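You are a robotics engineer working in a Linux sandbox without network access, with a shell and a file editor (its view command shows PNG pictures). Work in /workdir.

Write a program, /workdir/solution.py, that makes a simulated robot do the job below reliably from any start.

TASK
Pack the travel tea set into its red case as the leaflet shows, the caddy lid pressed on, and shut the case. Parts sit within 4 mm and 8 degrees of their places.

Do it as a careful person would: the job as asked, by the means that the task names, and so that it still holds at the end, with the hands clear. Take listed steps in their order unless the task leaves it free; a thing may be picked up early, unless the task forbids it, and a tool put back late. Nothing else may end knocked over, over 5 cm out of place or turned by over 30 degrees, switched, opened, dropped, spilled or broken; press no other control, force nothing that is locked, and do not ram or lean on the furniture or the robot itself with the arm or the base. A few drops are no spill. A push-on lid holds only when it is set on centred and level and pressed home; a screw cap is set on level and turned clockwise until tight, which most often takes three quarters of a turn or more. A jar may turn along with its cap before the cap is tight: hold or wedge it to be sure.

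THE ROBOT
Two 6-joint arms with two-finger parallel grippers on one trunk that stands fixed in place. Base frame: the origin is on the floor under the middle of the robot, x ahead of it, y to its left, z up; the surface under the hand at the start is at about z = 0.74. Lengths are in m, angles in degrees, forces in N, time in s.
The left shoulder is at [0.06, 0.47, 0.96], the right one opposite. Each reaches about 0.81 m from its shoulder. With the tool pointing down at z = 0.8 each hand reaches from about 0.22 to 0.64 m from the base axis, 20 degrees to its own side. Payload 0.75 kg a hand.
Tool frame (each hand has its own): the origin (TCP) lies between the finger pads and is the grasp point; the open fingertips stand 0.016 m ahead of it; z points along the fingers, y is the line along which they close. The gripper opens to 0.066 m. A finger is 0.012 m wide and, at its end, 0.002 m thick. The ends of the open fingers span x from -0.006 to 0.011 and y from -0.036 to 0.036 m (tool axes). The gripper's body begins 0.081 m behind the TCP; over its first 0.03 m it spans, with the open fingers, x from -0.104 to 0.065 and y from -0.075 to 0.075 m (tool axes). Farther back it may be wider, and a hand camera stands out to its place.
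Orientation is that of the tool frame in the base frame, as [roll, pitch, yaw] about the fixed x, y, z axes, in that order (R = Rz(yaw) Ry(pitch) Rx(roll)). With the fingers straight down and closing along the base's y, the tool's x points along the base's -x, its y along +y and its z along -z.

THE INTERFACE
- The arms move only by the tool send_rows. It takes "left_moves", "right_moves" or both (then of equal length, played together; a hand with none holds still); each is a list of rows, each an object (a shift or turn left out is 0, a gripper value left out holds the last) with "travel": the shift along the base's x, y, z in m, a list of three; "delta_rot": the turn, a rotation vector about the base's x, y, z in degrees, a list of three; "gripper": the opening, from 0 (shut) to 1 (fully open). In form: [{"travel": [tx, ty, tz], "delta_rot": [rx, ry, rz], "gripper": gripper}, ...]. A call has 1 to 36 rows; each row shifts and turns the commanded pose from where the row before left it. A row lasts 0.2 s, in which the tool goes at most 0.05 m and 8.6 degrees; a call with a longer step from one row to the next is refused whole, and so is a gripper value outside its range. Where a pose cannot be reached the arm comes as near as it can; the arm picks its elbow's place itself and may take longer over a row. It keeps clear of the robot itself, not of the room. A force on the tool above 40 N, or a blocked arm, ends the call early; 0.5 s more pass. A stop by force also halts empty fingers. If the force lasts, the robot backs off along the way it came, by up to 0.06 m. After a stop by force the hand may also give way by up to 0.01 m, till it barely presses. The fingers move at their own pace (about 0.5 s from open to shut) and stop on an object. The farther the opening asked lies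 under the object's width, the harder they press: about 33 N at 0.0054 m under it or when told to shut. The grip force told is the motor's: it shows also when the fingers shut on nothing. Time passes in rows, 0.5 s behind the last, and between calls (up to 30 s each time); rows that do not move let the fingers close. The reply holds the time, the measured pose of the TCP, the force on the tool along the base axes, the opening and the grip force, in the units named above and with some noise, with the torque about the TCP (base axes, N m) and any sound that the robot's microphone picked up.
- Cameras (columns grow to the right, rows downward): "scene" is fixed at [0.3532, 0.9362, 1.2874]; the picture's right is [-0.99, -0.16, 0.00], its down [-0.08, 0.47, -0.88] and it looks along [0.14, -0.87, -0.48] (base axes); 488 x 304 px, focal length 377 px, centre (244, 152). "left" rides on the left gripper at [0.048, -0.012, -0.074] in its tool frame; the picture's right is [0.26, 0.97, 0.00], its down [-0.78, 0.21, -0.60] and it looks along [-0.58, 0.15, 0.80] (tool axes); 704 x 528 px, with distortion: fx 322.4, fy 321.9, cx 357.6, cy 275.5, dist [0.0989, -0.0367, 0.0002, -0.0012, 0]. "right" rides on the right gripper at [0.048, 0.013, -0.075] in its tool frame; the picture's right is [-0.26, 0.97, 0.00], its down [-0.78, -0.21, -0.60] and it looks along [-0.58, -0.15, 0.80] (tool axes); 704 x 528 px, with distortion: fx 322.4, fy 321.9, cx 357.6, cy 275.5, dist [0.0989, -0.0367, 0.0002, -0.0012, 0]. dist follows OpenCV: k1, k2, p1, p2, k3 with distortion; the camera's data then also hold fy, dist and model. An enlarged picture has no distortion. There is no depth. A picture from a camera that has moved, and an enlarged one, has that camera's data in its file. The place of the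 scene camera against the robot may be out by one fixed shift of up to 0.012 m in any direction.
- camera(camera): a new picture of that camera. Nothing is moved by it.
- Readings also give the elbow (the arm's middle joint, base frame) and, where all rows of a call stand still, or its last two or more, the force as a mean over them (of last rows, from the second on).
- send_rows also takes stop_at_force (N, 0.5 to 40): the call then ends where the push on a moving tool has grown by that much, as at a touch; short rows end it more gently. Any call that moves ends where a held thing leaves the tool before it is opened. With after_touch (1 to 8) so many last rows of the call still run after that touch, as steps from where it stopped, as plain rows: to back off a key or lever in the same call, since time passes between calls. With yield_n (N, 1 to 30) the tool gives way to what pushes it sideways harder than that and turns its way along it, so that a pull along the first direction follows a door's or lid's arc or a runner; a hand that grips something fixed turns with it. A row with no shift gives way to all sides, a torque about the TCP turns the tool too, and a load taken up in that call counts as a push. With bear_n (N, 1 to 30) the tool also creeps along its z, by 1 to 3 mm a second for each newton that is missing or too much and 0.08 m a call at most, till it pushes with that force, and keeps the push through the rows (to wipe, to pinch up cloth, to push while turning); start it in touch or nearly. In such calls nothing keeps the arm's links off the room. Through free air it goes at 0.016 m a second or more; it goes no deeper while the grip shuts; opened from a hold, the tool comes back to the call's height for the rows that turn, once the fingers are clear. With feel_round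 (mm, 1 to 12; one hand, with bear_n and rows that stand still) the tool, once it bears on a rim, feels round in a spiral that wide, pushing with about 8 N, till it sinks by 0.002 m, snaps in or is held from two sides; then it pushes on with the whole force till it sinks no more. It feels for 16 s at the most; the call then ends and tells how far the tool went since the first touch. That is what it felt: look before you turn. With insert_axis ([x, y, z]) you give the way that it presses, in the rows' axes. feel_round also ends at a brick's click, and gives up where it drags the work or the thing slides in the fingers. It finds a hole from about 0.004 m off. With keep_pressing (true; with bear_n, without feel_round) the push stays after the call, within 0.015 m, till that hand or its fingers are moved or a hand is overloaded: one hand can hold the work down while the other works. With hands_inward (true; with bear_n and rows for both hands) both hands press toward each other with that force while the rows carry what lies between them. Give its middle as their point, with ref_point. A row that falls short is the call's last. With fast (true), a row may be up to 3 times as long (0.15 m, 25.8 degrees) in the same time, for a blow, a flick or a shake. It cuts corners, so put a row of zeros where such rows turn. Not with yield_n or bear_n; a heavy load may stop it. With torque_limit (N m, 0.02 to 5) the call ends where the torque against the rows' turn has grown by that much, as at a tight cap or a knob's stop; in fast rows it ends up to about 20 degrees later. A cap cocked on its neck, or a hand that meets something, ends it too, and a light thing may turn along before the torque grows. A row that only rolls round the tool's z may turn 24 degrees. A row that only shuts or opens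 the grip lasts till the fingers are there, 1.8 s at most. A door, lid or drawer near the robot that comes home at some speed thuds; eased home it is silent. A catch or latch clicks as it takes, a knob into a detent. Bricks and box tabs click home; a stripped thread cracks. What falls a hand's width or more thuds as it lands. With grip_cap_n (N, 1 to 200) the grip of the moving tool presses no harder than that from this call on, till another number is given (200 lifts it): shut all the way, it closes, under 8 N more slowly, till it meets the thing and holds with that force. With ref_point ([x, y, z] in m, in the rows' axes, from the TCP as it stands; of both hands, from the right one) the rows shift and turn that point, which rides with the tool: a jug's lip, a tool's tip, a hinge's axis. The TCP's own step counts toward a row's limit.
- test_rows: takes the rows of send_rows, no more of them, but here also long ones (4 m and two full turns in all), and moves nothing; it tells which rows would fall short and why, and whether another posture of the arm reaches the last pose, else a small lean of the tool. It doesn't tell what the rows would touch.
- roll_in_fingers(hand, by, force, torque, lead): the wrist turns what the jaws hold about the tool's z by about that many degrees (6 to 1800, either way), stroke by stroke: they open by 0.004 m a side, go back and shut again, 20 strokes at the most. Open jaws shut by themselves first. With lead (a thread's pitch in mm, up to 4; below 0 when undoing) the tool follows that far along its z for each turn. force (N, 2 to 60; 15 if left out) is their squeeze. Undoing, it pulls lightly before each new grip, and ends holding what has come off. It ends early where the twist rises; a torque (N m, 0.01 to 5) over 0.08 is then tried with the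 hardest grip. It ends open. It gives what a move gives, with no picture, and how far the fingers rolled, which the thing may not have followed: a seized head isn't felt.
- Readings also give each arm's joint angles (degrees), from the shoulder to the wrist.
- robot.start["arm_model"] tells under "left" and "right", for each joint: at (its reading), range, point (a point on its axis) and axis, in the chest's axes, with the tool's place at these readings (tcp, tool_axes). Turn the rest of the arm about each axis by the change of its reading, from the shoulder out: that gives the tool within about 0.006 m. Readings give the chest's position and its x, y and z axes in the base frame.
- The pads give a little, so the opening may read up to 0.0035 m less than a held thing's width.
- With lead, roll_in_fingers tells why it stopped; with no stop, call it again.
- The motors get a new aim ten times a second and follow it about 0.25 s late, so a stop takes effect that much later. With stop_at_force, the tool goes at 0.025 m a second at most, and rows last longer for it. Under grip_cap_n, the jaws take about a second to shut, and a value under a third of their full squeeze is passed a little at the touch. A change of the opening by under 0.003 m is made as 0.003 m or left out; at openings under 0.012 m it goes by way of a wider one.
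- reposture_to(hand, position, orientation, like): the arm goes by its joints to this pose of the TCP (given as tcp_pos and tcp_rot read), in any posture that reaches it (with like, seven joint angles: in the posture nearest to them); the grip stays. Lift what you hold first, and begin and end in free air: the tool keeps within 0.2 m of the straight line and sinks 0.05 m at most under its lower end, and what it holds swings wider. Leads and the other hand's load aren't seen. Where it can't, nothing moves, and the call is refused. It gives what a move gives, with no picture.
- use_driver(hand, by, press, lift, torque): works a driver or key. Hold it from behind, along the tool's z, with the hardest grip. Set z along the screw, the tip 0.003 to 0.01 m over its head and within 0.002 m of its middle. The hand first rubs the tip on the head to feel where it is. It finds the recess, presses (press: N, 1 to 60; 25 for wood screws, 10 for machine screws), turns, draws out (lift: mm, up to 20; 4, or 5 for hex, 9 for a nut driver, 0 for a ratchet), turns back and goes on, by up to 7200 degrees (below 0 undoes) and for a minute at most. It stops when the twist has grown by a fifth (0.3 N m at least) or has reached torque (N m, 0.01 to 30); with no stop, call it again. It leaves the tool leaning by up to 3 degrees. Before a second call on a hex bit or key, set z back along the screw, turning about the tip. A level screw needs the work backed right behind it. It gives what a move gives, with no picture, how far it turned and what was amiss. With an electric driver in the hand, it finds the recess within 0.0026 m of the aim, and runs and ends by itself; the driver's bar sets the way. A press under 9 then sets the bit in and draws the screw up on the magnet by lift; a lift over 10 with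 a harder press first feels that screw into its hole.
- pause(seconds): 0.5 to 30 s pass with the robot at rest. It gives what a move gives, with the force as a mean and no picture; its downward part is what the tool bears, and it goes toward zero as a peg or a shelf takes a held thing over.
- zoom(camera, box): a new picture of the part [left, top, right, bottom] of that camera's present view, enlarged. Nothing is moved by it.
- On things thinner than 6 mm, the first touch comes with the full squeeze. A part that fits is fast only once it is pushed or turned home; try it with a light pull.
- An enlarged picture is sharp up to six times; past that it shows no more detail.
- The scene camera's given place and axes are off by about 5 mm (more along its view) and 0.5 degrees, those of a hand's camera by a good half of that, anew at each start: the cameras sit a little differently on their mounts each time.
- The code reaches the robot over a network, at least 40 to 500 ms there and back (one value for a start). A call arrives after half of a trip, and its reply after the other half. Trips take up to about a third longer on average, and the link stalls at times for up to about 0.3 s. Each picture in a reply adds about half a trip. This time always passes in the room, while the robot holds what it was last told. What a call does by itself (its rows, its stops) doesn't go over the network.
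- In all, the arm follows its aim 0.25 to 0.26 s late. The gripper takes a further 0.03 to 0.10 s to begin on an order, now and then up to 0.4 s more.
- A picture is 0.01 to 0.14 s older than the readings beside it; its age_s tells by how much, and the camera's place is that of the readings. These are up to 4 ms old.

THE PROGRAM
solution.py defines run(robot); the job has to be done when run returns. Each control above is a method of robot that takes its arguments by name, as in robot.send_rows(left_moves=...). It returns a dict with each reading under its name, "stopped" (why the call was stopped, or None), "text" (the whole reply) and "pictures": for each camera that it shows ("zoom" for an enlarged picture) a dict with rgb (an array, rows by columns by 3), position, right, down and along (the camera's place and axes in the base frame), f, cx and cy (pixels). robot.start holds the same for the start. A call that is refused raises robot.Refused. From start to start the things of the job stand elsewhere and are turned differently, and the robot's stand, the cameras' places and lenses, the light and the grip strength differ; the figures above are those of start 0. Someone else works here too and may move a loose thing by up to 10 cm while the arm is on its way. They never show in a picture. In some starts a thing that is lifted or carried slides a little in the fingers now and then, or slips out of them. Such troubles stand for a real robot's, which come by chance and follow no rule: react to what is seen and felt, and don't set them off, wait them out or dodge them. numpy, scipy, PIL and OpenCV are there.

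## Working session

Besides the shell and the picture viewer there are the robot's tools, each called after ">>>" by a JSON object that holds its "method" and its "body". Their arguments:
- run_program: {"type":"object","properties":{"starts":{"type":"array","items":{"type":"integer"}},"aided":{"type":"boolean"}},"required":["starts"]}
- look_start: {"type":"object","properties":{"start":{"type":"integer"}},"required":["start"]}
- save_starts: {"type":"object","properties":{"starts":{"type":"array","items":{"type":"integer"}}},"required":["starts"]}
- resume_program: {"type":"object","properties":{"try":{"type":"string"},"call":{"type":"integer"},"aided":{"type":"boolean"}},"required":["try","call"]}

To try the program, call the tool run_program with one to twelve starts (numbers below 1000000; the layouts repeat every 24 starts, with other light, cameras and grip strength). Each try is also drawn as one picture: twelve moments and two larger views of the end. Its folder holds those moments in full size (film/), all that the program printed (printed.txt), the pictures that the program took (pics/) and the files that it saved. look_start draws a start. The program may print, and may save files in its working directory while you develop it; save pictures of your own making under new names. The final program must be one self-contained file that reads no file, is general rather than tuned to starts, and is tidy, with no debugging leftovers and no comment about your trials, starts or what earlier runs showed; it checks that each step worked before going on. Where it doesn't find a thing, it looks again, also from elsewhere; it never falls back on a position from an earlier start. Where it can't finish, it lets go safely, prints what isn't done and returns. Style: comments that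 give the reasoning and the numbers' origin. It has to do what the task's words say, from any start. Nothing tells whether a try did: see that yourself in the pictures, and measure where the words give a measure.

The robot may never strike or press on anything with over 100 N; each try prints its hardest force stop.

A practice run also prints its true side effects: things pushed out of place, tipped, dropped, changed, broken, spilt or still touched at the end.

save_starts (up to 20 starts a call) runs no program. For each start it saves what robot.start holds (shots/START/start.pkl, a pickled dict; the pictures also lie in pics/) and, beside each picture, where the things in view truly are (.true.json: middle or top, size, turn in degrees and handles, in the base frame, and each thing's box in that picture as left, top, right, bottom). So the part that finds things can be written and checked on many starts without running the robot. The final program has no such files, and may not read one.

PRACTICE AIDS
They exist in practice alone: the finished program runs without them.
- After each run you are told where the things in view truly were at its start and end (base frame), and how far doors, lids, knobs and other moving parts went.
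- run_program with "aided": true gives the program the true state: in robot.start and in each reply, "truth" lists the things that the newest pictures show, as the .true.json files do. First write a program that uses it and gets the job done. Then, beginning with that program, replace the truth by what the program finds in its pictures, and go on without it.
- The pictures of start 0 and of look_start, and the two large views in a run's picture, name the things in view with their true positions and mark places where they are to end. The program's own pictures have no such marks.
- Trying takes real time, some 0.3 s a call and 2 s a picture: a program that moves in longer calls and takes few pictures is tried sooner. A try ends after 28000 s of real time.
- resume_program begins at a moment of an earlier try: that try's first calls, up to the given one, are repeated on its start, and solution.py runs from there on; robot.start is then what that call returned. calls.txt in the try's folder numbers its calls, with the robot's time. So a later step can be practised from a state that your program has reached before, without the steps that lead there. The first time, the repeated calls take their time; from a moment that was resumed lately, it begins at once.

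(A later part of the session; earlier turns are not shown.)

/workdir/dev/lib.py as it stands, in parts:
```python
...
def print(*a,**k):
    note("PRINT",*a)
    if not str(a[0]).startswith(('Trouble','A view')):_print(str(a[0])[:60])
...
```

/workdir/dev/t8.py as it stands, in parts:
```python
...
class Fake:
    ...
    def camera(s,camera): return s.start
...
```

```bash
cd /workdir && cat src/20_things.py && grep -n "def plan_lid" -A75 src/70_planning.py; grep -n "def handle_grips" -B2 -A22 src/70_planning.py
```

```text
# ---------------------------------------------------------------- the tea set
# All sizes were measured in enlarged pictures. The case's frame lies in the middle of the
# foam's top, x to the right as the leaflet draws it and y toward the hinge.

FOAM_TOP = TABLE + 30 * MM
FOAM_HALF = np.array([150, 105]) * MM
CASE_HALF = np.array([158, 113]) * MM
HINGE = np.array([0, 114, 2]) * MM
LID_DEPTH = 82 * MM
LID_OPEN = 102 * DEG
HANDLE = np.array([0, -253, 27]) * MM       # the middle of its bar, from the hinge, lid shut

# Round holes as x, y, radius; slots as x, y, half length, half width.
HOLES = {name: np.array(size) * MM for name, size in {
    'teapot': (-98, 57.7, 28.25), 'jug': (-6, 57.7, 27.5), 'caddy': (84, 57.7, 25.7),
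    'cup 1': (-108, -64.5, 24), 'cup 2': (-36, -64.5, 24),
    'cup 3': (36, -64.5, 24), 'cup 4': (108, -64.5, 24)}.items()}
HOLE_DEPTH = 16 * MM
SLOTS = {name: np.array(size) * MM for name, size in {
    'tongs': (-58, -4.4, 71.1, 9.05), 'scoop': (90, -4.4, 43.6, 15.05)}.items()}


def foam_outline():
    """The foam's edges, each run so that the bright foam lies to its right."""
    border = rectangle((0, 0), FOAM_HALF, 0, 12 * MM, 12 * MM)
    border[:, 1] *= -1
    return np.concatenate([circle(hole[2], 0, hole[:2], count=32) for hole in HOLES.values()]
                          + [rectangle(slot[:2], slot[2:4], 0, 6 * MM, 2 * MM) for slot in SLOTS.values()]
                          + [border])


FOAM_OUTLINE = foam_outline()


def lid_pose(case, angle):
    return case @ frame(HINGE, turn('x', -angle))


def lid_outline():
    """The twelve edges of the lid, each facing the way of either side that it bounds."""
    half = np.r_[CASE_HALF, LID_DEPTH / 2]
    middle, axes = np.array([0, -HINGE[1], half[2]]), np.diag(half)
    return np.concatenate([line(middle + one * axes[i] + other * axes[j] - axes[3 - i - j],
                                middle + one * axes[i] + other * axes[j] + axes[3 - i - j], 12 * MM, one * axes[i])
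                           for i in range(3) for j in range(3) if i != j for one in (-1, 1) for other in (-1, 1)])


def case_solids(case, angle=LID_OPEN):
    """The tray, then the hollow lid: four walls, its padded top and the handle."""
    x, y, wall, pad = CASE_HALF[0], -2 * CASE_HALF[1] - MM, 8 * MM, 58 * MM
    pieces = [((-x, y, 0), (wall - x, 0, LID_DEPTH)), ((x - wall, y, 0), (x, 0, LID_DEPTH)),
              ((-x, y, 0), (x, y + wall, LID_DEPTH)), ((-x, -wall, 0), (x, 0, LID_DEPTH)),
              ((-x, y, pad), (x, 0, LID_DEPTH)),
              (HANDLE - np.array([46, 5, 5]) * MM, HANDLE + np.array([46, 27, 5]) * MM)]
    tray = Solid.between(case, (*-CASE_HALF, TABLE - FOAM_TOP), (*CASE_HALF, HINGE[2]))
    return [tray] + [Solid.between(lid_pose(case, angle), *piece) for piece in pieces]


# Each part's hue: the logarithms of red and of blue over green, with the foam taken as white.
HUES = {'tongs': (0.13, -0.2), 'scoop': (0.15, -0.3), 'teapot': (0.34, 0), 'basket': (-0.04, 0.16),
        'teapot lid': (0.27, 0.05), 'jug': (-0.02, 0.1), 'strainer': (0.18, -0.39), 'caddy': (-0.24, 0.02),
        'stopper': (-0.03, 0.17), 'caddy lid': (-0.19, -0.01), 'cup': (-0.23, 0.02)}

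# The leaflet, an A3 sheet, leans back from its frame's x axis: half its width, its upper edge's y and z.
LEAFLET = np.array([210, 139, 263]) * MM


def leaflet_solid(pose):
    """The sheet with 1 cm to spare, and the room behind it."""
    sheet = pose @ frame((0, 0, 0), turn('x', np.arctan2(LEAFLET[2], LEAFLET[1])))
    half_width = LEAFLET[0] + 0.01
    return Solid.between(sheet, (-half_width, -0.01, -0.15), (half_width, norm(LEAFLET[1:]) + 0.01, 0.005))


class Part:
    """A part of the set. Its frame lies in the middle of its foot, turned like the case's once packed.

    Sizes are given in mm. shape lists stacked cylinders as (radius, top), or one bar as (half
    length, half width, top). rings lists circles as (radius, z) or (radius, z, overhang). grip
    is the fingertips' height and the width there. The part goes on the one below, or in the foam,
    with its foot at the height rise; it is then sunk into that by depth, with that much play.
    """

    def __init__(self, name, shape, rings, grip, depth, play, below=None, rise=None, extra=()):
        self.name, self.kind, self.below = name, name.rstrip(' 1234'), below
        self.stack = below.stack if below else name
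        self.shape = np.array(shape) * MM
        self.is_bar = self.shape.shape[1] == 3
        self.radius, self.half_width, self.height = self.shape[:, [0, -2, -1]].max(0)
        self.grip_z, self.width = np.array(grip) * MM
        self.depth, self.play = depth * MM, play * MM
        self.rims = [np.array(ring) * MM for ring in rings if len(ring) == 2]
        # Where two rims lie at the very top, the inner one is the opening.
        self.bore = min([radius for radius, z in self.rims[1:] if z - self.rims[0][1] < MM], default=0.0)
        self.outline = np.concatenate([circle(ring[0] * MM, ring[1] * MM, (0, 0), *ring[2:]) for ring in rings]
                                      + list(extra))
        self.spout = None                   # its outline, if there is one
        self.walls = []                     # where it is a true cylinder: radius, from z, to z
        self.period = 0.0                   # the least turn that leaves it looking the same
        self.offset = frame((0, 0, rise * MM) if below else (*{**HOLES, **SLOTS}[name][:2], -self.depth))
        self.is_tight = False               # whether it has to be pressed home
        self.snaps = False                  # whether that can be heard
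        self.pose = None                    # None while it isn't known
        self.roll = 0.0                     # how far a bar has rolled from that pose
        self.lost_at = None                 # where it was last, if it has gone from there
        self.failed = []                    # the arms and grips with which it has come to trouble
        self.packed = self.is_home = False
        self.standing, self.toppled = self, None        # the same part upright, and on its side if it can lie so

    def seen_at(self, pose):
        """Notes a pose. Fingers that shut on a rolled bar set it straight, so its roll is kept apart."""
        self.roll = self.is_bar * np.arctan2(pose[2, 1], pose[2, 2])
        middle = self.height / 2 * UP
        self.pose, self.lost_at = pose @ frame(middle, turn('x', -self.roll)) @ frame(-middle), None

    def solids(self, pose=None):
        pose = self.pose if pose is None else pose
        feet = np.r_[0, self.shape[:-1, -1]]
        solids = [Solid.between(pose, (-size[0], -size[-2], foot), (size[0], size[-2], size[-1]), not self.is_bar)
                  for size, foot in zip(self.shape, feet)]
        if self.spout is not None:
            solids.append(Solid.between(pose, self.spout[:, 0].min(0), self.spout[:, 0].max(0)))
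        return solids

    def edges(self, sunk=False):
        """Its outline with the spout; sunk leaves out what its seat covers."""
        outline = self.outline if self.spout is None else np.r_[self.outline, self.spout]
        return outline[outline[:, 0, 2] >= sunk * self.depth]

    def flanks(self, eye):
        """The sides of its walls, from a place in its frame. Seen side on, little else tells how far off it is."""
        bearing, far = np.arctan2(eye[1], eye[0]), norm(eye[:2])
        return [moved(line((radius, 0, low), (radius, 0, high), 2 * MM, (0, -side, 0)),
                      upright((0, 0, 0), bearing + side * np.arccos(radius / far)))
                for radius, low, high in self.walls if far > 2 * radius for side in (-1, 1)]

    def underside(self):
        """Points all over what a round part can rest on: its foot, its walls and their steps."""
        rings, inner, foot = [], 0.0, 0.0
        for radius, top in self.shape:
            if radius > inner:
                rings += [(step, foot) for step in np.arange(radius, inner, -3 * MM)]
                rings += [(radius, z) for z in np.arange(top, foot, -4 * MM)]
            inner, foot = radius, top
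        return np.concatenate([circle(*ring, count=36)[:, 0] for ring in rings])

    def corners(self, pose):
        return np.concatenate([solid.corners() for solid in self.solids(pose)])

    def seat(self, case):
        """Where it belongs: on the part below as that was last seen, else as the leaflet has it."""
        if self.below is None:
            return case @ self.offset
        return (self.below.pose if self.below.packed else self.below.seat(case)) @ self.offset


class Toppled(Part):
    """A round part on its side, its top toward +x. It rests on the edge of its foot, and its axis slopes up."""

    def __init__(self, part, foot_radius, slope):
        vars(self).update(vars(part))
        # The standing part's frame in this one. A spout rolls to the underside.
        self.rest = (frame((-part.height / 2, 0, 0), turn('y', np.pi / 2 - slope))
                     @ upright((-foot_radius, 0, 0), np.pi / 2))
        ends = [circle(*part.rims[0], overhang=0), circle(foot_radius, 0) * [[1], [1], [-1]]]
        ends += [circle(foot_radius, 0, overhang=slope)] * int(part.outline[:, 0, 2].min() > 2 * MM)
        self.outline = moved(np.concatenate([part.outline] + ends), self.rest)
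        self.radius = self.half_width = np.hypot(part.radius, part.height / 2)
        self.height = self.outline[:, 0, 2].max()
        self.shape = np.array([(self.radius, self.height)])
        self.grip_x, _, self.grip_z = carry(self.rest, part.grip_z * UP[None])[0] - MM * UP
        self.spout, self.walls, self.period, self.is_tight = None, [], 2 * np.pi, False


def spout_outline(reach, z, slope, length, end_radius, root_radius):
    """A spout toward -y: its end face and its sides, which stand out from the pot only from above or behind."""
    end = frame((0, -reach * MM, z * MM), turn('x', (90 - slope) * DEG))
    sides = [line(*carry(end, np.array([(side * end_radius, 0, 0), (side * root_radius, 0, -length)]) * MM),
                  1.5 * MM, end[:3, 1]) for side in (-1, 1)]
    return np.concatenate([moved(circle(end_radius * MM, 0, count=24), end)] + sides)


def edge(start, end, facing=UP, step=4):
    return line(np.array(start) * MM, np.array(end) * MM, step * MM, facing)


def tongs_outline():
    """Two arms, 3 mm thick and 16 mm tall, joined by a block at the -x end. Its edges are rounded off."""
    end, outer, inner, top, foot = 69.8, 7.85, 5.15, 15.4, 0.6
    edges = [edge((x, -inner, top), (x, inner, top), step=1) for x in (-end, -50)]
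    edges.append(edge((-end, -inner, foot), (-end, inner, foot), (-1, 0, -0.05), 1))
    for side in (-1, 1):
        outward = (0, side, -0.1)
        edges += [edge((-end, side * outer, top), (end, side * outer, top)),
                  edge((-50, side * inner, top), (end, side * inner, top)),
                  edge((-end, side * outer, foot), (end, side * outer, foot), outward),
                  edge((end, side * 6, top), (end, side * 7, top), step=0.2)]
        edges += [edge((x, side * outer, 2), (x, side * outer, 14), outward, 2) for x in (-end, end)]
    return edges


def scoop_outline():
    """Half a pipe with a 3 mm wall, open upward."""
    edges = [edge((-42.5, y, 16), (42.5, y, 16)) for y in (-14, -11, 11, 14)]
    for end in (-1, 1):
        face = frame(np.array([end * 42.5, 0, 14]) * MM, turn('y', end * np.pi / 2))
        inner, outer = (moved(circle(radius * MM, 0, count=28), face) for radius in (11, 14))
        inner[:, 2] = UP
        edges += [ring[ring[:, 0, 2] < 15 * MM] for ring in (inner, outer)]
    return edges


def tea_set():
    """The parts, in the leaflet's order."""
    tongs = Part('tongs', [(70, 8, 16)], [], (8, 16), 7, 1.0, extra=tongs_outline())
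    scoop = Part('scoop', [(42.5, 14, 16)], [], (8, 28), 7, 1.0, extra=scoop_outline())
    teapot = Part('teapot', [(27, 16), (30, 57)], [(27.2, 57.2), (23.6, 57.2), (25.3, 0, 0.25)], (35, 60), 16, 3)
    basket = Part('basket', [(22, 35), (27, 45)], [(27, 45), (20.5, 45), (27, 35.7, 0), (19.8, 1.3, 0.25)],
                  (38, 54), 35, 3, teapot, 22)
    pot_lid = Part('teapot lid', [(19, 7), (26, 10), (8.5, 23.5)],
                   [(26, 10), (8.5, 23.1), (25.9, 7.3, 0), (18.4, 0.4, 1.1)], (14, 17), 7, 1.4, basket, 38)
    jug = Part('jug', [(28, 66)], [(28, 66), (25, 66), (28.1, 46, 0), (28.1, 40, 0), (25, 0, 0.1)], (50, 56), 16, 2)
    strainer = Part('strainer', [(22, 14), (29, 24)], [(29, 24), (26, 24), (29, 14, 0)], (16, 58), 14, 5, jug, 52)
    caddy = Part('caddy', [(25, 48), (21.5, 60)],
                 [(21.6, 59.9), (19.6, 60), (25, 47.6, 0), (25.3, 43.1, 0), (25.3, 39.9, 0), (25, 0, 0)],
                 (35, 50), 16, 0.7)
    stopper = Part('stopper', [(19, 7), (21.5, 9), (7, 21)],
                   [(21.5, 9), (6, 21), (7, 9, 0), (21.2, 6.7, 0), (18.5, 0.6, 0.5)], (13, 14), 7, 0.6, caddy, 53)
    caddy_lid = Part('caddy lid', [(25, 32)], [(25.2, 30.7), (16, 32), (13, 32), (25.2, 0, 0)],
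                     (20, 50), 12, 0.4, caddy, 48)
    cups = [Part(f'cup {k}', [(22, 14), (25, 36)], [(25, 36), (22.5, 36)], (24, 48), 16, 5)
            for k in (1, 2, 3, 4)]
    teapot.spout = spout_outline(39.3, 56.3, 66, 12, 3.9, 5)
    jug.spout = spout_outline(34.1, 63.9, 55, 7, 4.4, 5.6)
    caddy.walls = np.array([(25.1, 1, 39), (22.4, 50, 59)]) * MM
    tongs.period = teapot.period = jug.period = 2 * np.pi
    scoop.period = np.pi
    stopper.is_tight = caddy_lid.is_tight = caddy_lid.snaps = True
    for part, foot_radius, slope in [(teapot, 25.3, 10), (basket, 19.8, 12), (jug, 25, 5), (caddy, 25, 0),
                                     (caddy_lid, 25.2, 0)] + [(cup, 19, 12) for cup in cups]:
        part.toppled = Toppled(part, foot_radius * MM, slope * DEG)
    return [tongs, scoop, teapot, basket, pot_lid, jug, strainer, caddy, stopper, caddy_lid, *cups]


241:    def plan_lid(self, count=18):
242-        """The cost of shutting the lid by its handle, the arm, and the lid's angles with the hand's way at each.
243-
244-        The round bar turns freely in the fingers, so the hand may take another slant at each angle.
245-        """
246-        ways = grid(span(80, 5), span(40, 10), (0, 180)) * DEG
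247-        angles = np.linspace(self.lid_angle, 0, count)
248-        change = np.sum(((ways[:, None] - ways) * [1, 2, 100]) ** 2, -1) / max(angles[0] - angles[1], DEG) ** 2
249-        plans = []
250-        for arm in self.arms:
251-            total, before = np.zeros(len(ways)), []
252-            for angle in angles:
253-                tools = self.handle_grips(angle, ways)
254-                stations = [tools] + [tools @ frame((0, 0, -0.03))] * int(angle in angles[[0, -1]])
255-                with self.supposing(lid_angle=angle, gone=self.parts):
256-                    cramp = self.cramp(arm, np.array(stations), self.solids(['handle', 'lost']), 16 * MM)
257-                before.append(np.argmin(total + 0.2 * change, 1))
258-                total = np.min(total + 0.2 * change, 1) + cramp
259-            chosen = [total.argmin()]
260-            for earlier in before[:0:-1]:
261-                chosen.insert(0, earlier[chosen[0]])
262-            plans.append((total.min() / count, arm, np.c_[angles, ways[chosen]]))
263-        return min(plans, key=lambda plan: plan[0])
264-
265-    # -- where the case has to stand
266-
267-    def can_take(self, part):
268-        """Whether a hand gets at a part with some ease, once the others are out of the way."""
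269-        with self.alone(part):
270-            return self.grips_at(part, part.pose).min() < 9
271-
272-    def can_pack(self, part):
273-        """Whether the hands can bring a part to its seat, once those before it are in theirs."""
274-        earlier = [other for other in self.loose_parts() if self.parts.index(other) < self.parts.index(part)]
275-        with self.alone(part), contextlib.suppress(Trouble):
276-            for other in earlier:
277-                other.pose = other.seat(self.case)
278-            return self.seating(part).min() < 4 and bool(self.plan(part))
279-        return False
280-
281-    def is_workable(self):
282-        """Whether the hands can pack each loose part and shut the lid; those by the lid are the likeliest to fail."""
283-        parts = sorted(self.loose_parts(), key=lambda part: norm((part.pose - lid_pose(self.case, 0))[:3, 3]))
284-        return all(map(self.can_take, parts)) and self.plan_lid(6)[0] < 3 and all(map(self.can_pack, parts))
285-
286-    def handovers(self, case):
287-        """Roughly how many parts would have to change hands; an arm works up to 0.68 m from its shoulder."""
288-        return sum(min(max(norm((pose[:3, 3] - arm.shoulder)[:2]) for pose in (part.pose, part.seat(case)))
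289-                       for arm in self.arms) > 0.68 for part in self.loose_parts())
290-
291-    def slide_to(self, goal, swing):
292-        """Poses of the case as it is slid to the goal: straight there, then turned by swing on the spot."""
293-        middle = frame((0, 46 * MM, 0))     # of what the tray and the open lid cover together
294-        start, end = self.case @ middle, goal @ middle
295-        there = frame(end[:3, 3], start[:3, :3])
296-        turns = upright((0, 0, 0), np.linspace(0, swing, int(abs(swing) / (4 * DEG)) + 2)[1:])
297-        return np.r_[straight(start, there, 12 * MM), there @ turns] @ inverse(middle)
298-
299-    def obstacles(self, path, movable):
300-        """Those of the movable parts that the case would come near on that path, or None if it meets anything else."""
301-        def gaps(points):
302-            local = carry(inverse(np.r_[[self.case], path]), points)
303-            return np.min([solid.distance(local).min(1) for solid in case_solids(np.eye(4), self.lid_angle)], 0)
304-
305-        corners = carry(path, np.concatenate([solid.corners() for solid in case_solids(np.eye(4), self.lid_angle)]))
306-        if (min(solid.distance(corners).min() for solid in self.body + self.fixtures + walls_round(self.table)) < 0.015
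307-                or self.table.distance(path[:, :3, 3]).max() > -0.09):
308-            return None
309-        near = [(part, gaps(part.corners(part.pose))) for part in self.loose_parts()]
310-        # A part that is close already does no harm if the case draws away from it.
311-        if any(gap.min() < min(10 * MM, gap[0] - MM) for part, gap in near if part not in movable):
312-            return None
313-        return [part for part, gap in near if part in movable
314-                and (gap.min() < min(25 * MM, gap[0] - 2 * MM) or gap[3:].min(initial=1) < 12 * MM)]
315-
316-    def plan_case(self):
233-    # -- the case's lid
234-
235:    def handle_grips(self, angle, ways):
236-        """Tool poses round the handle's bar. A way is the dip about the bar, the tilt along it, and the roll."""
237-        dip, tilt, roll = ways.T
238-        rotations = turn('x', -dip - np.pi / 2) @ turn('y', tilt) @ turn('z', roll)
239-        return lid_pose(self.case, angle) @ frame(HANDLE, rotations) @ frame((-PAD[0], 0, -4 * MM))
240-
241-    def plan_lid(self, count=18):
242-        """The cost of shutting the lid by its handle, the arm, and the lid's angles with the hand's way at each.
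243-
244-        The round bar turns freely in the fingers, so the hand may take another slant at each angle.
245-        """
246-        ways = grid(span(80, 5), span(40, 10), (0, 180)) * DEG
247-        angles = np.linspace(self.lid_angle, 0, count)
248-        change = np.sum(((ways[:, None] - ways) * [1, 2, 100]) ** 2, -1) / max(angles[0] - angles[1], DEG) ** 2
249-        plans = []
250-        for arm in self.arms:
251-            total, before = np.zeros(len(ways)), []
252-            for angle in angles:
253-                tools = self.handle_grips(angle, ways)
254-                stations = [tools] + [tools @ frame((0, 0, -0.03))] * int(angle in angles[[0, -1]])
255-                with self.supposing(lid_angle=angle, gone=self.parts):
256-                    cramp = self.cramp(arm, np.array(stations), self.solids(['handle', 'lost']), 16 * MM)
257-                before.append(np.argmin(total + 0.2 * change, 1))
```

```bash
cd /workdir && ls runs | tail -20; ls runs/064_start152 | head; sed -n '828,875p' runs/064_start152/calls.txt | cut -c1-260; cat runs/064_start152/printed.txt
```

```text
063_start144
063_start145
063_start146
063_start147
064_start148
064_start149
064_start150
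064_start151
064_start152
064_start153
064_start154
064_start155
064_start156
064_start157
064_start158
064_start159
065_start152
066_start152
067_start151
068_start152
calls.txt
film
film.png
pics
printed.txt
solution.py
828 1147.3 s camera
829 1152.0 s send_rows
830 1152.2 s camera
831 1155.0 s send_rows
832 1155.1 s camera
833 1161.6 s send_rows
834 1163.7 s send_rows
835 1165.1 s send_rows
836 1168.1 s send_rows
837 1169.9 s send_rows
838 1171.8 s send_rows
839 1173.6 s send_rows
840 1175.3 s send_rows
841 1176.9 s send_rows
842 1178.8 s send_rows
843 1180.4 s send_rows
844 1182.0 s send_rows
845 1183.7 s send_rows
846 1185.3 s send_rows
847 1186.9 s send_rows
848 1188.7 s send_rows
849 1190.5 s send_rows
850 1192.4 s send_rows
851 1194.2 s send_rows
852 1196.6 s send_rows
853 1199.0 s send_rows
854 1199.9 s send_rows
855 1201.1 s send_rows
856 1203.1 s send_rows
857 1206.9 s send_rows
858 1208.5 s send_rows
859 1209.4 s send_rows
860 1210.2 s send_rows
861 1211.0 s send_rows
862 1211.9 s send_rows
863 1212.7 s send_rows
864 1213.5 s send_rows
865 1214.3 s send_rows
866 1215.2 s send_rows
867 1216.0 s send_rows
868 1217.0 s send_rows
869 1218.8 s send_rows
870 1220.3 s send_rows
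871 1223.5 s send_rows
872 1225.0 s send_rows
The tea set is packed and the case is shut.
```

```bash
cd /workdir && cat dev/probe.py dev/devhead.py dev/build.py; cat dev/nn.sh
```

```text
def run(robot):
    print('\n'.join(l for l in robot.start.get('text', '').splitlines() if l.startswith('right') or 'heard' in l))
    for c in ('scene', 'right'):
        r = robot.camera(camera=c)
        print(c, [(t['name'], t.get('centre'), t.get('yaw'), t.get('tilt')) for t in r.get('truth', []) if 'case' in t['name'] or 'strain' in t['name'] or 'jug' in t['name']])

# ---- DEV ----
import pickle, time
LOG=[];NOTES=[]
def fmt(v):
    if isinstance(v,(np.ndarray,list,tuple)) and len(v) and not isinstance(v[0],str): return np.array2string(np.asarray(v,float),precision=2,suppress_small=True,separator=',',max_line_width=300).replace(' ','')
    return f'{v:.2f}' if isinstance(v,(float,np.floating)) else str(v)
def note(*a,**k):
    s=f'[{len(LOG)}] '+' '.join(map(fmt,a))+' '+' '.join(f'{n}={fmt(v)}' for n,v in k.items());NOTES.append(s)
    if globals().get('ECHO'):_print(s)
_print=print
def print(*a,**k):
    note("PRINT",*a)
    if not str(a[0]).startswith(('Trouble','A view')):_print(str(a[0])[:60])
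class Recorder:
    def __init__(s,r): s._r=r;s.start=r.start;s.Refused=r.Refused
    def __getattr__(s,n):
        def call(**k):
            o=getattr(s._r,n)(**k);e=dict(o);e['pictures']={c:{a:b for a,b in p.items() if a!='rgb'} for c,p in o['pictures'].items()}
            LOG.append((n,k,e))
            if o['stopped']:note('STOPPED',o['stopped'])
            for line in o['text'].split('\n'):
                if 'sound' in line or 'heard' in line:note('SOUND',line)
            return o
        return call
def truth_of(name):
    for n,k,o in LOG[::-1]:
        if o['pictures']: return [t for t in o.get('truth',[]) if t['name'].endswith(name)]
    return []
def dev_run(f,robot):
    t0=time.time();c0=time.process_time()
    try: f(Recorder(robot))
    finally:
        note('real',time.time()-t0,'cpu',time.process_time()-c0)
        st=dict(robot.start);st['pictures']={c:{a:b for a,b in p.items() if a!='rgb'} for c,p in st['pictures'].items()}
        pickle.dump((st,LOG,globals().get('KEEP')),open('log.pkl','wb'));open('notes.txt','w').write('\n'.join(NOTES)+'\n')
KEEP={'snap':{},'fits':[]};SC=[]
def state_of(sc):
    ix=lambda p:None if p is None else sc.parts.index(p)
    return pickle.loads(pickle.dumps(dict(case=sc.case,lid=sc.lid_angle,table=vars(sc.table),fixtures=[vars(f) for f in sc.fixtures],
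      parts=[{k:v for k,v in vars(p).items() if k in('pose','packed','offset','name')} for p in sc.parts],
      arms=[{**{k:v for k,v in vars(a).items() if k not in('robot','lens')},'held':ix(a.held)} for a in sc.arms])))
def restore(sc,st):
    sc.case,sc.lid_angle=st['case'],st['lid'];sc.table=Solid(**st['table']);sc.fixtures=[Solid(**f) for f in st['fixtures']]
    for p,d in zip(sc.parts,st['parts']):p.pose,p.packed=d['pose'],d['packed']
    for a,d in zip(sc.arms,st['arms']):vars(a).update(d);a.held=None if d['held'] is None else sc.parts[d['held']]
_si=Scene.__init__
def _sinit(s,robot): _si(s,robot);SC[:]=[s]
Scene.__init__=_sinit
_vi=View.__init__
def _vinit(s,arm):
    _vi(s,arm);s.call=len(LOG)-1
    if LOG:KEEP['snap'][s.call]=state_of(SC[0])
View.__init__=_vinit
def mark(label): KEEP['snap'][label]=state_of(SC[0]);KEEP.setdefault('marks',{})[label]=len(LOG);note('=====',label,'t',next((o['clock'] for n,k,o in LOG[::-1] if 'clock' in o),0))
def shown(label,view,outline,fit,six):
    KEEP['fits'].append((view.call,label,outline[:,0].astype('f4')[view.trace(outline,fit.pose)[2]],fit.pose,fit.hits,fit.share))
    note('  see',label,f'{fit.hits}/{fit.seen}',np.round(six/([MM]*3+[DEG]*3),1))
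def resumed(cls,robot,folder,label):
    st,_,keep=pickle.load(open(f'/workdir/runs/{folder}/log.pkl','rb'))
    for p in st['pictures'].values():p['rgb']=np.zeros((528,704,3))
    now=robot.start;robot.start=robot._r.start=st;sc=cls(robot);restore(sc,keep['snap'][label])
    return sc
TRACE=[]
def trace():
    note('    low',len(TRACE),' '.join('%.1f,%.1f,%.1f'%tuple(-o/MM) for o in TRACE[-7:]));KEEP.setdefault('low',[]).append((len(LOG),np.array(TRACE)));TRACE.clear()
#!/usr/bin/env python3
# build.py [final | experiment-file]
import glob,sys
src=''.join(open(f).read() for f in sorted(glob.glob('/workdir/src/[0-9]*.py')))
if sys.argv[1:]==['final']:
    src=''.join(l for l in src.splitlines(True) if '#DEV' not in l).rstrip()+'\n'
else:
    src+=open('/workdir/dev/devhead.py').read()
    open('/workdir/dev/lib.py','w').write(src)
    if sys.argv[1:]:src+=open(sys.argv[1]).read()
    src+='\n_run=run\ndef run(robot): dev_run(_run,robot)\n'
open('/workdir/solution.py','w').write(src);compile(src,'solution.py','exec');print(len(src.splitlines()),'lines')
#!/bin/bash
# nn.sh [from-pattern] [lines]: the telling notes of the newest run
f=$(ls -d /workdir/runs/*/ | sort | tail -1)notes.txt
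awk -v p="${1:-=====}" 'index($0,p){f=1} f' $f | grep "=====\|resting\|lodged\|toppled\|taken\|PRINT\|plan \|STOPPED" | cut -c1-125 | head -${2:-40}
```

```bash
cd /workdir && for f in $(grep -l "  lid " runs/0[3-6]*/notes.txt | tail -8); do echo == $f; grep -A60 "===== shut" $f | grep -v "low \|see " | cut -c1-110 | awk 'NR<=2 || NR%3==0 || /SOUND|push|shut/ || NR>16'; done
```

```text
== runs/037_start69/notes.txt
[928] ===== shut t 1621.80 
[928] lid right 0.37 [102.,-40.,0.,0.,78.,-20.,0.,0.,54.,0.,0.,0.,30.,25.,0.,0.,6.,65.,0.,0.] 
[928] explored 0 3 
[934]   lid 84.00 [1.43,-0.94,-2.23] [-0.8,-2.8,-5.8] 7.80 
[937]   lid 66.00 [1.43,-0.73,-2.84] [3.5,3.6,-2.4] 7.30 
[940]   lid 48.00 [3.86,-0.37,-2.29] [4.,4.3,-3.6] 7.30 
[943]   lid 30.00 [4.04,-0.62,0.86] [2.,3.4,-0.2] 7.30 
[945]   lid 18.00 [2.81,1.77,0.76] [1.8,2.5,-0.1] 7.00 
[946]   lid 12.00 [2.2,1.94,0.26] [1.4,1.5,-1.3] 7.00 
[947]   lid 6.00 [1.95,2.4,0.46] [-0.4,0.1,-0.6] 6.70 
[948]   lid 0.00 [1.96,3.08,1.48] [0.9,3.,0.5] 6.70 
[961] SOUND heard: click 
[968] shut True -2.21 
[968] PRINT The tea set is packed and the case is shut. 
[970] real 2312.96 cpu 349.62 
== runs/037_start70/notes.txt
[800] ===== shut t 1160.70 
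[800] lid right 0.51 [102.,-75.,-10.,0.,78.,-55.,-10.,0.,54.,-15.,-10.,0.,30.,20.,-10.,0.,6.,60.,-10.,0.] 
[805]   lid 96.00 [1.07,-1.29,-2.3] [8.,10.5,0.3] 7.40 
[808]   lid 78.00 [1.79,-1.28,-3.39] [6.6,9.8,-1.7] 7.00 
[811]   lid 60.00 [0.,-1.56,-7.09] [4.1,8.8,-5.4] 6.70 
[814]   lid 42.00 [3.39,-2.54,-4.05] [6.6,9.8,-2.8] 6.70 
[817]   lid 24.00 [3.07,-3.66,-0.12] [1.7,0.9,-1.5] 6.80 
[819]   lid 12.00 [1.3,-0.79,0.78] [1.,-3.4,-2.1] 6.50 
[820]   lid 6.00 [0.62,-0.39,0.92] [-0.8,-3.8,-2.2] 6.50 
[821]   lid 0.00 [0.1,1.03,1.84] [-1.,-4.1,0.3] 6.50 
[838] SOUND heard: click 
[844] shut True -1.94 
[844] PRINT The tea set is packed and the case is shut. 
[846] real 1792.16 cpu 166.60 
== runs/037_start71/notes.txt
[895] ===== shut t 1326.60 
[895] lid right 0.49 [102.,-70.,-20.,0.,78.,-50.,-20.,0.,54.,-15.,-20.,0.,30.,25.,-20.,0.,6.,60.,-20.,0.] 
[900] settle 3 [-2.05,2.6,4.88] 
[904]   lid 84.00 [0.45,2.29,1.58] [-2.,-3.4,-1.4] 9.60 
[907]   lid 66.00 [0.7,2.13,4.48] [3.,7.8,2.7] 9.60 
[910]   lid 48.00 [1.49,2.03,5.1] [-0.5,2.,4.6] 9.60 
[913]   lid 30.00 [-0.88,2.99,-0.37] [1.1,5.3,0.7] 9.60 
[915]   lid 18.00 [0.68,1.92,0.46] [-0.4,-1.2,-0.4] 9.60 
[916]   lid 12.00 [0.36,1.84,-1.69] [-2.,-4.6,-2.2] 9.60 
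[917]   lid 6.00 [1.45,1.88,-0.06] [0.9,3.8,-0.6] 9.60 
[918]   lid 0.00 [3.43,3.84,8.1] [-1.5,-0.4,6.4] 9.60 
[936] SOUND heard: click 
[942] shut True -2.06 
[942] PRINT The tea set is packed and the case is shut. 
[944] real 2047.55 cpu 295.16 
== runs/037_start72/notes.txt
[733] ===== shut t 1373.50 
[733] lid right 0.43 [102.,-60.,0.,0.,78.,-40.,0.,0.,54.,-10.,0.,0.,30.,25.,0.,0.,6.,65.,0.,0.] 
[738] settle 3 [-1.03,-0.16,-1.27] 
[742]   lid 84.00 [-0.36,-0.4,-2.24] [1.6,-0.7,-4.5] 7.40 
[745]   lid 66.00 [1.97,-0.5,-3.16] [9.3,12.6,-1.4] 7.00 
[748]   lid 48.00 [3.37,-2.69,-0.36] [5.6,5.3,-3.7] 6.70 
[751]   lid 30.00 [3.82,-2.69,2.72] [-1.,-8.2,-4.4] 6.70 
[753]   lid 18.00 [2.33,0.09,3.96] [0.6,-0.6,0.] 6.40 
[754]   lid 12.00 [1.03,0.67,3.4] [0.,-3.6,-0.3] 6.10 
[755]   lid 6.00 [-0.24,1.88,3.22] [-2.7,-5.9,-2.2] 6.10 
[756]   lid 0.00 [-0.68,3.07,3.34] [-0.8,0.4,-0.8] 6.10 
[772] SOUND heard: click 
[777] shut True -1.67 
[777] PRINT The tea set is packed and the case is shut. 
[779] real 1969.01 cpu 232.92 
== runs/038_start87/notes.txt
[833] ===== shut t 1244.50 
[833] lid right 0.44 [102.,-45.,-10.,0.,78.,-15.,-10.,0.,54.,5.,-10.,0.,30.,35.,-10.,0.,6.,65.,-10.,0.] 
[837] settle 2 [-0.28,-0.5,-0.36] 
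[841]   lid 84.00 [1.8,-0.12,-1.57] [0.2,0.6,-3.5] 8.50 
[844]   lid 66.00 [3.37,-0.36,-2.7] [1.4,1.2,-5.1] 7.30 
[847]   lid 48.00 [4.57,-0.64,-2.28] [5.1,12.1,0.8] 7.00 
[850]   lid 30.00 [5.63,-1.34,0.49] [-1.,-7.4,-5.1] 7.00 
[852]   lid 18.00 [4.77,0.07,1.55] [-0.6,-4.5,-1.4] 6.50 
[853]   lid 12.00 [3.94,0.86,0.96] [-0.1,-2.9,-2.5] 6.50 
[854]   lid 6.00 [3.6,2.57,1.82] [0.7,-3.6,-2.2] 6.50 
[855]   lid 0.00 [2.32,3.38,2.09] [-0.6,-3.7,-1.2] 6.50 
[868] SOUND heard: click 
[875] shut True -1.27 
[875] PRINT The tea set is packed and the case is shut. 
[877] real 1657.28 cpu 232.10 
== runs/038_start90/notes.txt
[791] ===== shut t 1084.60 
[791] lid right 0.55 [102.,-75.,-30.,0.,78.,-40.,-30.,0.,54.,-15.,-30.,0.,30.,5.,-30.,0.,6.,25.,-30.,0.] 
[795]   lid 96.00 [-1.74,2.13,-0.41] [14.5,15.9,2.2] 9.50 
[798]   lid 78.00 [-2.73,2.,1.37] [-1.,-1.5,-3.2] 9.50 
[801]   lid 60.00 [-4.14,1.86,1.24] [2.2,2.3,-1.] 9.50 
[804]   lid 42.00 [-3.98,1.89,0.23] [-0.4,-1.4,-1.2] 9.50 
[807]   lid 24.00 [-2.96,0.61,1.11] [1.6,2.1,0.1] 9.50 
[809]   lid 12.00 [-2.62,1.38,-2.] [3.7,6.9,-2.5] 9.50 
[810]   lid 6.00 [-1.41,1.,1.96] [-0.4,1.8,1.7] 9.50 
[811]   lid 0.00 [-0.5,2.55,5.04] [-2.3,-6.6,3.8] 9.50 
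[813] SOUND heard: click 
[827] shut True -0.24 
[827] PRINT The tea set is packed and the case is shut. 
[829] real 1410.24 cpu 165.66 
== runs/043_start115/notes.txt
[817] ===== shut t 1338.60 
[817] lid right 0.37 [102.,-65.,0.,0.,78.,-45.,0.,0.,54.,-15.,0.,0.,30.,20.,0.,0.,6.,50.,0.,0.] 
[821]   lid 96.00 [0.21,0.74,-0.19] [8.,7.6,2.] 9.70 
[824]   lid 78.00 [0.85,0.68,-1.03] [0.3,0.,-1.8] 8.90 
[827]   lid 60.00 [0.12,0.64,-3.2] [2.1,1.3,-2.9] 7.40 
[830]   lid 42.00 [3.1,-0.08,-3.41] [5.7,10.1,-2.4] 7.00 
[833]   lid 24.00 [1.91,-1.86,-1.26] [1.6,2.5,-4.3] 7.20 
[835]   lid 12.00 [2.56,-1.89,0.65] [0.1,-1.6,0.4] 7.20 
[836]   lid 6.00 [2.52,-1.7,-0.26] [0.9,-2.9,-1.7] 7.00 
[837]   lid 0.00 [3.47,-0.05,4.04] [-1.7,-7.6,4.3] 7.00 
[850] SOUND heard: click 
[853] shut True 0.44 
[853] PRINT The tea set is packed and the case is shut. 
[855] real 1511.93 cpu 140.86 
== runs/053_start130/notes.txt
[790] ===== shut t 1232.50 
[790] lid right 0.38 [102.,-70.,0.,0.,78.,-50.,0.,0.,54.,-15.,0.,0.,30.,20.,0.,0.,6.,50.,0.,0.] 
[794]   lid 96.00 [-0.33,1.58,-0.53] [-1.3,-0.8,-2.5] 9.40 
[797]   lid 78.00 [0.52,1.18,-1.7] [7.9,8.5,-1.4] 7.40 
[800]   lid 60.00 [0.15,1.3,-4.08] [8.5,12.8,-2.2] 7.20 
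[803]   lid 42.00 [2.53,-1.33,-1.86] [5.4,7.6,-2.5] 7.00 
[806]   lid 24.00 [2.47,-1.89,0.79] [0.,-6.7,-3.9] 7.00 
[808]   lid 12.00 [2.89,-1.43,1.64] [0.7,-2.6,0.2] 6.70 
[809]   lid 6.00 [2.96,-0.14,1.83] [-1.1,-4.2,0.2] 6.70 
[810]   lid 0.00 [3.06,0.9,3.64] [-1.6,-6.4,1.8] 6.70 
[825] SOUND heard: click 
[831] shut True -1.92 
[831] PRINT The tea set is packed and the case is shut. 
[833] real 1299.15 cpu 137.48 
```

```bash
cd /workdir && cat > dev/probe2.py <<'EOF'
def show(robot):
    for c in ('scene', 'right', 'left'):
        r = robot.camera(camera=c)
        print(c, [(t['name'], t.get('centre') or t.get('middle') or t.get('top'), t.get('yaw'), t.get('tilt')) for t in r.get('truth', []) if 'case' in t['name'] or 'strain' in t['name'] or 'jug' in t['name']])
def run(robot):
    print('\n'.join(l for l in robot.start.get('text', '').splitlines() if l.startswith('right') or 'heard' in l))
    show(robot)
    for k in range(7):
        r = robot.send_rows(right_moves=[{'travel': [0.0012*k, 0.0003*k, 0.008-0.0006*k]}] * 5, yield_n=4)
        print(r['right_tcp_pos'], r['right_force'], r['right_opening'], r['stopped'])
    show(robot)
EOF
cp dev/probe2.py solution.py
```

```text
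(no output)
```

>>> {"method": "resume_program", "body": {"try": "064_start152", "call": 851, "aided": true}}

```text
start 152: the program ran to its end; ended at 1207 s after 13 calls; force stops 0; side effects: tea lid is still touched; picture: runs/069_start152/film.png
truly, at the start (base frame, m): tea case middle [0.448, -0.129, 0.756], turned -74.0 degrees; clay teapot middle [0.372, -0.426, 0.769], turned 101.0 degrees; infuser basket middle [0.583, 0.288, 0.762], turned -93.0 degrees; teapot lid middle [0.526, -0.374, 0.752], turned 102.0 degrees; porcelain jug middle [0.4, 0.344, 0.774], turned -114.0 degrees; small tea caddy middle [0.352, 0.136, 0.77], turned 108.0 degrees; caddy stopper middle [0.369, 0.247, 0.75], turned 78.0 degrees; small tea cup middle [0.446, 0.147, 0.758], turned 155.0 degrees; small tea cup middle [0.607, 0.385, 0.758], turned 22.0 degrees; small tea cup middle [0.529, -0.51, 0.758], turned 19.0 degrees; small tea cup middle [0.526, -0.592, 0.758], turned -4.0 degrees; bamboo tongs middle [0.595, 0.151, 0.748], turned 72.0 degrees; bamboo scoop middle [0.752, -0.302, 0.748], turned 80.0 degrees; caddy lid middle [0.345, -0.519, 0.756], turned -165.0 degrees; tea case lid middle [0.634, -0.076, 0.874], turned to 102.0 degrees (shut 0.0, open 102.0)
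truly, at the end (base frame, m): tea case middle [0.339, -0.169, 0.767], turned -77.0 degrees; clay teapot middle [0.362, -0.062, 0.798], turned -77.0 degrees; infuser basket middle [0.366, -0.06, 0.815], turned -129.0 degrees; teapot lid middle [0.363, -0.059, 0.842], turned 140.0 degrees; porcelain jug middle [0.384, -0.152, 0.806], turned -72.0 degrees; brass strainer middle [0.382, -0.145, 0.844], turned -5.0 degrees; small tea cup middle [0.267, -0.148, 0.772], turned 90.0 degrees; small tea cup middle [0.25, -0.079, 0.769], turned -39.0 degrees; small tea cup middle [0.283, -0.219, 0.775], turned 63.0 degrees; small tea cup middle [0.301, -0.29, 0.777], turned 39.0 degrees; bamboo tongs middle [0.321, -0.114, 0.779], turned -77.0 degrees; bamboo scoop middle [0.355, -0.259, 0.785], turned 104.0 degrees; caddy lid middle [0.406, -0.237, 0.841], turned 159.0 degrees; tea case lid middle [0.486, -0.128, 0.923], turned to 91.8 degrees (shut 0.0, open 102.0)
truly, parts that move: tea case lid turns from 0 (shut) to 102 (open) degrees: 102 at the start, 13 to 102 on the way, 91.8 at the end
right_tcp_pos: [0.3158, -0.1668, 0.8549]
right_tcp_rot: [-138.8, 4.8, -78.6]
right_force: [1.3, -2.2, -1.5]
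right_torque: [0.03, -0.03, 0.28]
right_opening: 0.0072
right_finger_force: 10.1
right_joint angles: [64.0, 10.6, 0.0, 132.3, -79.0, 29.6, 33.5]
right_elbow: [0.11, -0.3679, 1.2441]
right joints allow a turn about the tool's z of: [140.0, -210.0]
scene [('tea case', [0.443, -0.131, 0.756], -74.0, 0), ('brass strainer', [0.496, -0.104, 0.825], -3.0, 27), ('tea case lid', [0.456, -0.127, 0.853], None, None)]
right [('tea case', [0.443, -0.131, 0.756], -74.0, 0), ('tea case lid', [0.456, -0.127, 0.853], None, None)]
left [('tea case', [0.443, -0.131, 0.756], -74.0, 0), ('tea case lid', [0.456, -0.127, 0.853], None, None)]
[0.314, -0.1691, 0.885] [3.6, 1.0, -11.6] 0.0074 None
[0.3198, -0.167, 0.9197] [3.3, 1.9, -12.1] 0.0076 None
[0.3325, -0.1638, 0.9517] [3.5, 1.3, -12.7] 0.0076 None
[0.3503, -0.158, 0.9809] [2.8, 0.6, -12.5] 0.0076 None
[0.3736, -0.1524, 1.0155] [-3.8, -8.8, -9.3] 0.0078 None
[0.4005, -0.142, 1.0363] [-7.4, -10.0, -12.5] 0.0078 None
[0.4355, -0.131, 1.0563] [-10.2, -10.1, -13.7] 0.0076 None
scene [('tea case', [0.339, -0.169, 0.767], -77.0, 9), ('porcelain jug', [0.384, -0.152, 0.806], -72.0, 9), ('brass strainer', [0.382, -0.145, 0.844], -5.0, 26), ('tea case lid', [0.486, -0.128, 0.923], None, None)]
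right [('tea case', [0.339, -0.169, 0.767], -77.0, 9), ('porcelain jug', [0.384, -0.152, 0.806], -72.0, 9), ('brass strainer', [0.382, -0.145, 0.844], -5.0, 26), ('tea case lid', [0.486, -0.128, 0.923], None, None)]
left [('tea case', [0.339, -0.169, 0.767], -77.0, 9), ('porcelain jug', [0.384, -0.152, 0.806], -72.0, 9), ('brass strainer', [0.382, -0.145, 0.844], -5.0, 26), ('tea case lid', [0.486, -0.128, 0.923], None, None)]
```

```bash
cd /workdir && cp keep/solution_c.py solution.py
```

```text
(no output)
```

```bash
cd /workdir && cat > dev/probe3.py <<'EOF'
def run(robot):
    print('\n'.join(l for l in robot.start.get('text', '').splitlines() if l.startswith(('right_tcp','right_force','right_op','right_tor')) or 'heard' in l))
    for c in ('scene', 'right'):
        r = robot.camera(camera=c)
        print(c, [(t['name'], t.get('centre') or t.get('middle') or t.get('top'), t.get('yaw'), t.get('tilt')) for t in r.get('truth', []) if 'case' in t['name'] or 'strain' in t['name'] or 'jug' in t['name']])
EOF
cp dev/probe3.py solution.py
```

```text
(no output)
```

>>> {"method": "resume_program", "body": {"try": "064_start152", "call": 845, "aided": true}}

```text
start 152: the program ran to its end; ended at 1184 s after 2 calls; force stops 0; side effects: tea lid is still touched; picture: runs/070_start152/film.png
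truly, at the start (base frame, m): tea case middle [0.448, -0.129, 0.756], turned -74.0 degrees; clay teapot middle [0.372, -0.426, 0.769], turned 101.0 degrees; infuser basket middle [0.583, 0.288, 0.762], turned -93.0 degrees; teapot lid middle [0.526, -0.374, 0.752], turned 102.0 degrees; porcelain jug middle [0.4, 0.344, 0.774], turned -114.0 degrees; small tea caddy middle [0.352, 0.136, 0.77], turned 108.0 degrees; caddy stopper middle [0.369, 0.247, 0.75], turned 78.0 degrees; small tea cup middle [0.446, 0.147, 0.758], turned 155.0 degrees; small tea cup middle [0.607, 0.385, 0.758], turned 22.0 degrees; small tea cup middle [0.529, -0.51, 0.758], turned 19.0 degrees; small tea cup middle [0.526, -0.592, 0.758], turned -4.0 degrees; bamboo tongs middle [0.595, 0.151, 0.748], turned 72.0 degrees; bamboo scoop middle [0.752, -0.302, 0.748], turned 80.0 degrees; caddy lid middle [0.345, -0.519, 0.756], turned -165.0 degrees; tea case lid middle [0.634, -0.076, 0.874], turned to 102.0 degrees (shut 0.0, open 102.0)
truly, at the end (base frame, m): tea case middle [0.446, -0.13, 0.756], turned -74.0 degrees; clay teapot middle [0.468, -0.022, 0.783], turned -74.0 degrees; infuser basket middle [0.474, -0.019, 0.798], turned -126.0 degrees; teapot lid middle [0.474, -0.018, 0.826], turned 143.0 degrees; porcelain jug middle [0.495, -0.11, 0.787], turned -73.0 degrees; brass strainer middle [0.501, -0.108, 0.818], turned 87.0 degrees; small tea cup middle [0.373, -0.112, 0.772], turned 93.0 degrees; small tea cup middle [0.353, -0.045, 0.772], turned -36.0 degrees; small tea cup middle [0.393, -0.182, 0.772], turned 65.0 degrees; small tea cup middle [0.414, -0.251, 0.772], turned 41.0 degrees; bamboo tongs middle [0.427, -0.076, 0.771], turned -74.0 degrees; bamboo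 scoop middle [0.466, -0.218, 0.771], turned 107.0 degrees; tea case lid middle [0.519, -0.108, 0.896], turned to 47.3 degrees (shut 0.0, open 102.0)
truly, parts that move: tea case lid turns from 0 (shut) to 102 (open) degrees: 102 at the start, 47.3 to 102 on the way, 47.3 at the end
right_tcp_pos: [0.4047, -0.1389, 0.9751]
right_tcp_rot: [-129.7, 5.9, -77.5]
right_force: [6.3, 9.4, -3.8]
right_torque: [-0.06, 0.09, -0.18]
right_opening: 0.0072
scene [('tea case', [0.446, -0.13, 0.756], -74.0, 0), ('brass strainer', [0.501, -0.108, 0.818], 87.0, 0), ('tea case lid', [0.519, -0.108, 0.896], None, None)]
right [('tea case', [0.446, -0.13, 0.756], -74.0, 0), ('porcelain jug', [0.495, -0.11, 0.787], -73.0, 0), ('brass strainer', [0.501, -0.108, 0.818], 87.0, 0), ('tea case lid', [0.519, -0.108, 0.896], None, None)]
```

```bash
cd /workdir && cp keep/solution_c.py solution.py
```

```text
(no output)
```

```bash
cd /workdir && cp dev/probe3.py solution.py
```

```text
(no output)
```

>>> {"method": "resume_program", "body": {"try": "064_start152", "call": 848, "aided": true}}

```text
start 152: the program ran to its end; ended at 1189 s after 2 calls; force stops 0; side effects: tea lid is still touched; picture: runs/071_start152/film.png
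truly, at the start (base frame, m): tea case middle [0.448, -0.129, 0.756], turned -74.0 degrees; clay teapot middle [0.372, -0.426, 0.769], turned 101.0 degrees; infuser basket middle [0.583, 0.288, 0.762], turned -93.0 degrees; teapot lid middle [0.526, -0.374, 0.752], turned 102.0 degrees; porcelain jug middle [0.4, 0.344, 0.774], turned -114.0 degrees; small tea caddy middle [0.352, 0.136, 0.77], turned 108.0 degrees; caddy stopper middle [0.369, 0.247, 0.75], turned 78.0 degrees; small tea cup middle [0.446, 0.147, 0.758], turned 155.0 degrees; small tea cup middle [0.607, 0.385, 0.758], turned 22.0 degrees; small tea cup middle [0.529, -0.51, 0.758], turned 19.0 degrees; small tea cup middle [0.526, -0.592, 0.758], turned -4.0 degrees; bamboo tongs middle [0.595, 0.151, 0.748], turned 72.0 degrees; bamboo scoop middle [0.752, -0.302, 0.748], turned 80.0 degrees; caddy lid middle [0.345, -0.519, 0.756], turned -165.0 degrees; tea case lid middle [0.634, -0.076, 0.874], turned to 102.0 degrees (shut 0.0, open 102.0)
truly, at the end (base frame, m): tea case middle [0.444, -0.131, 0.756], turned -74.0 degrees; small tea cup middle [0.371, -0.114, 0.772], turned 93.0 degrees; small tea cup middle [0.351, -0.046, 0.772], turned -36.0 degrees; small tea cup middle [0.391, -0.183, 0.772], turned 65.0 degrees; bamboo tongs middle [0.425, -0.077, 0.771], turned -74.0 degrees; bamboo scoop middle [0.465, -0.219, 0.771], turned 107.0 degrees; tea case lid middle [0.484, -0.119, 0.879], turned to 30.1 degrees (shut 0.0, open 102.0)
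truly, parts that move: tea case lid turns from 0 (shut) to 102 (open) degrees: 102 at the start, 30.1 to 102 on the way, 30.1 at the end
right_tcp_pos: [0.3509, -0.1543, 0.9233]
right_tcp_rot: [-141.4, 4.9, -78.4]
right_force: [-0.4, 0.5, -0.5]
right_torque: [-0.24, 0.08, -0.15]
right_opening: 0.0074
scene [('tea case', [0.444, -0.131, 0.756], -74.0, 0), ('porcelain jug', [0.493, -0.112, 0.787], -70.0, 0), ('brass strainer', [0.496, -0.104, 0.825], -3.0, 27), ('tea case lid', [0.484, -0.119, 0.879], None, None)]
right [('tea case', [0.444, -0.131, 0.756], -74.0, 0), ('tea case lid', [0.484, -0.119, 0.879], None, None)]
```

```bash
cd /workdir && cp keep/solution_c.py solution.py
```

```text
(no output)
```

```bash
cd /workdir && cp dev/probe3.py solution.py
```

```text
(no output)
```

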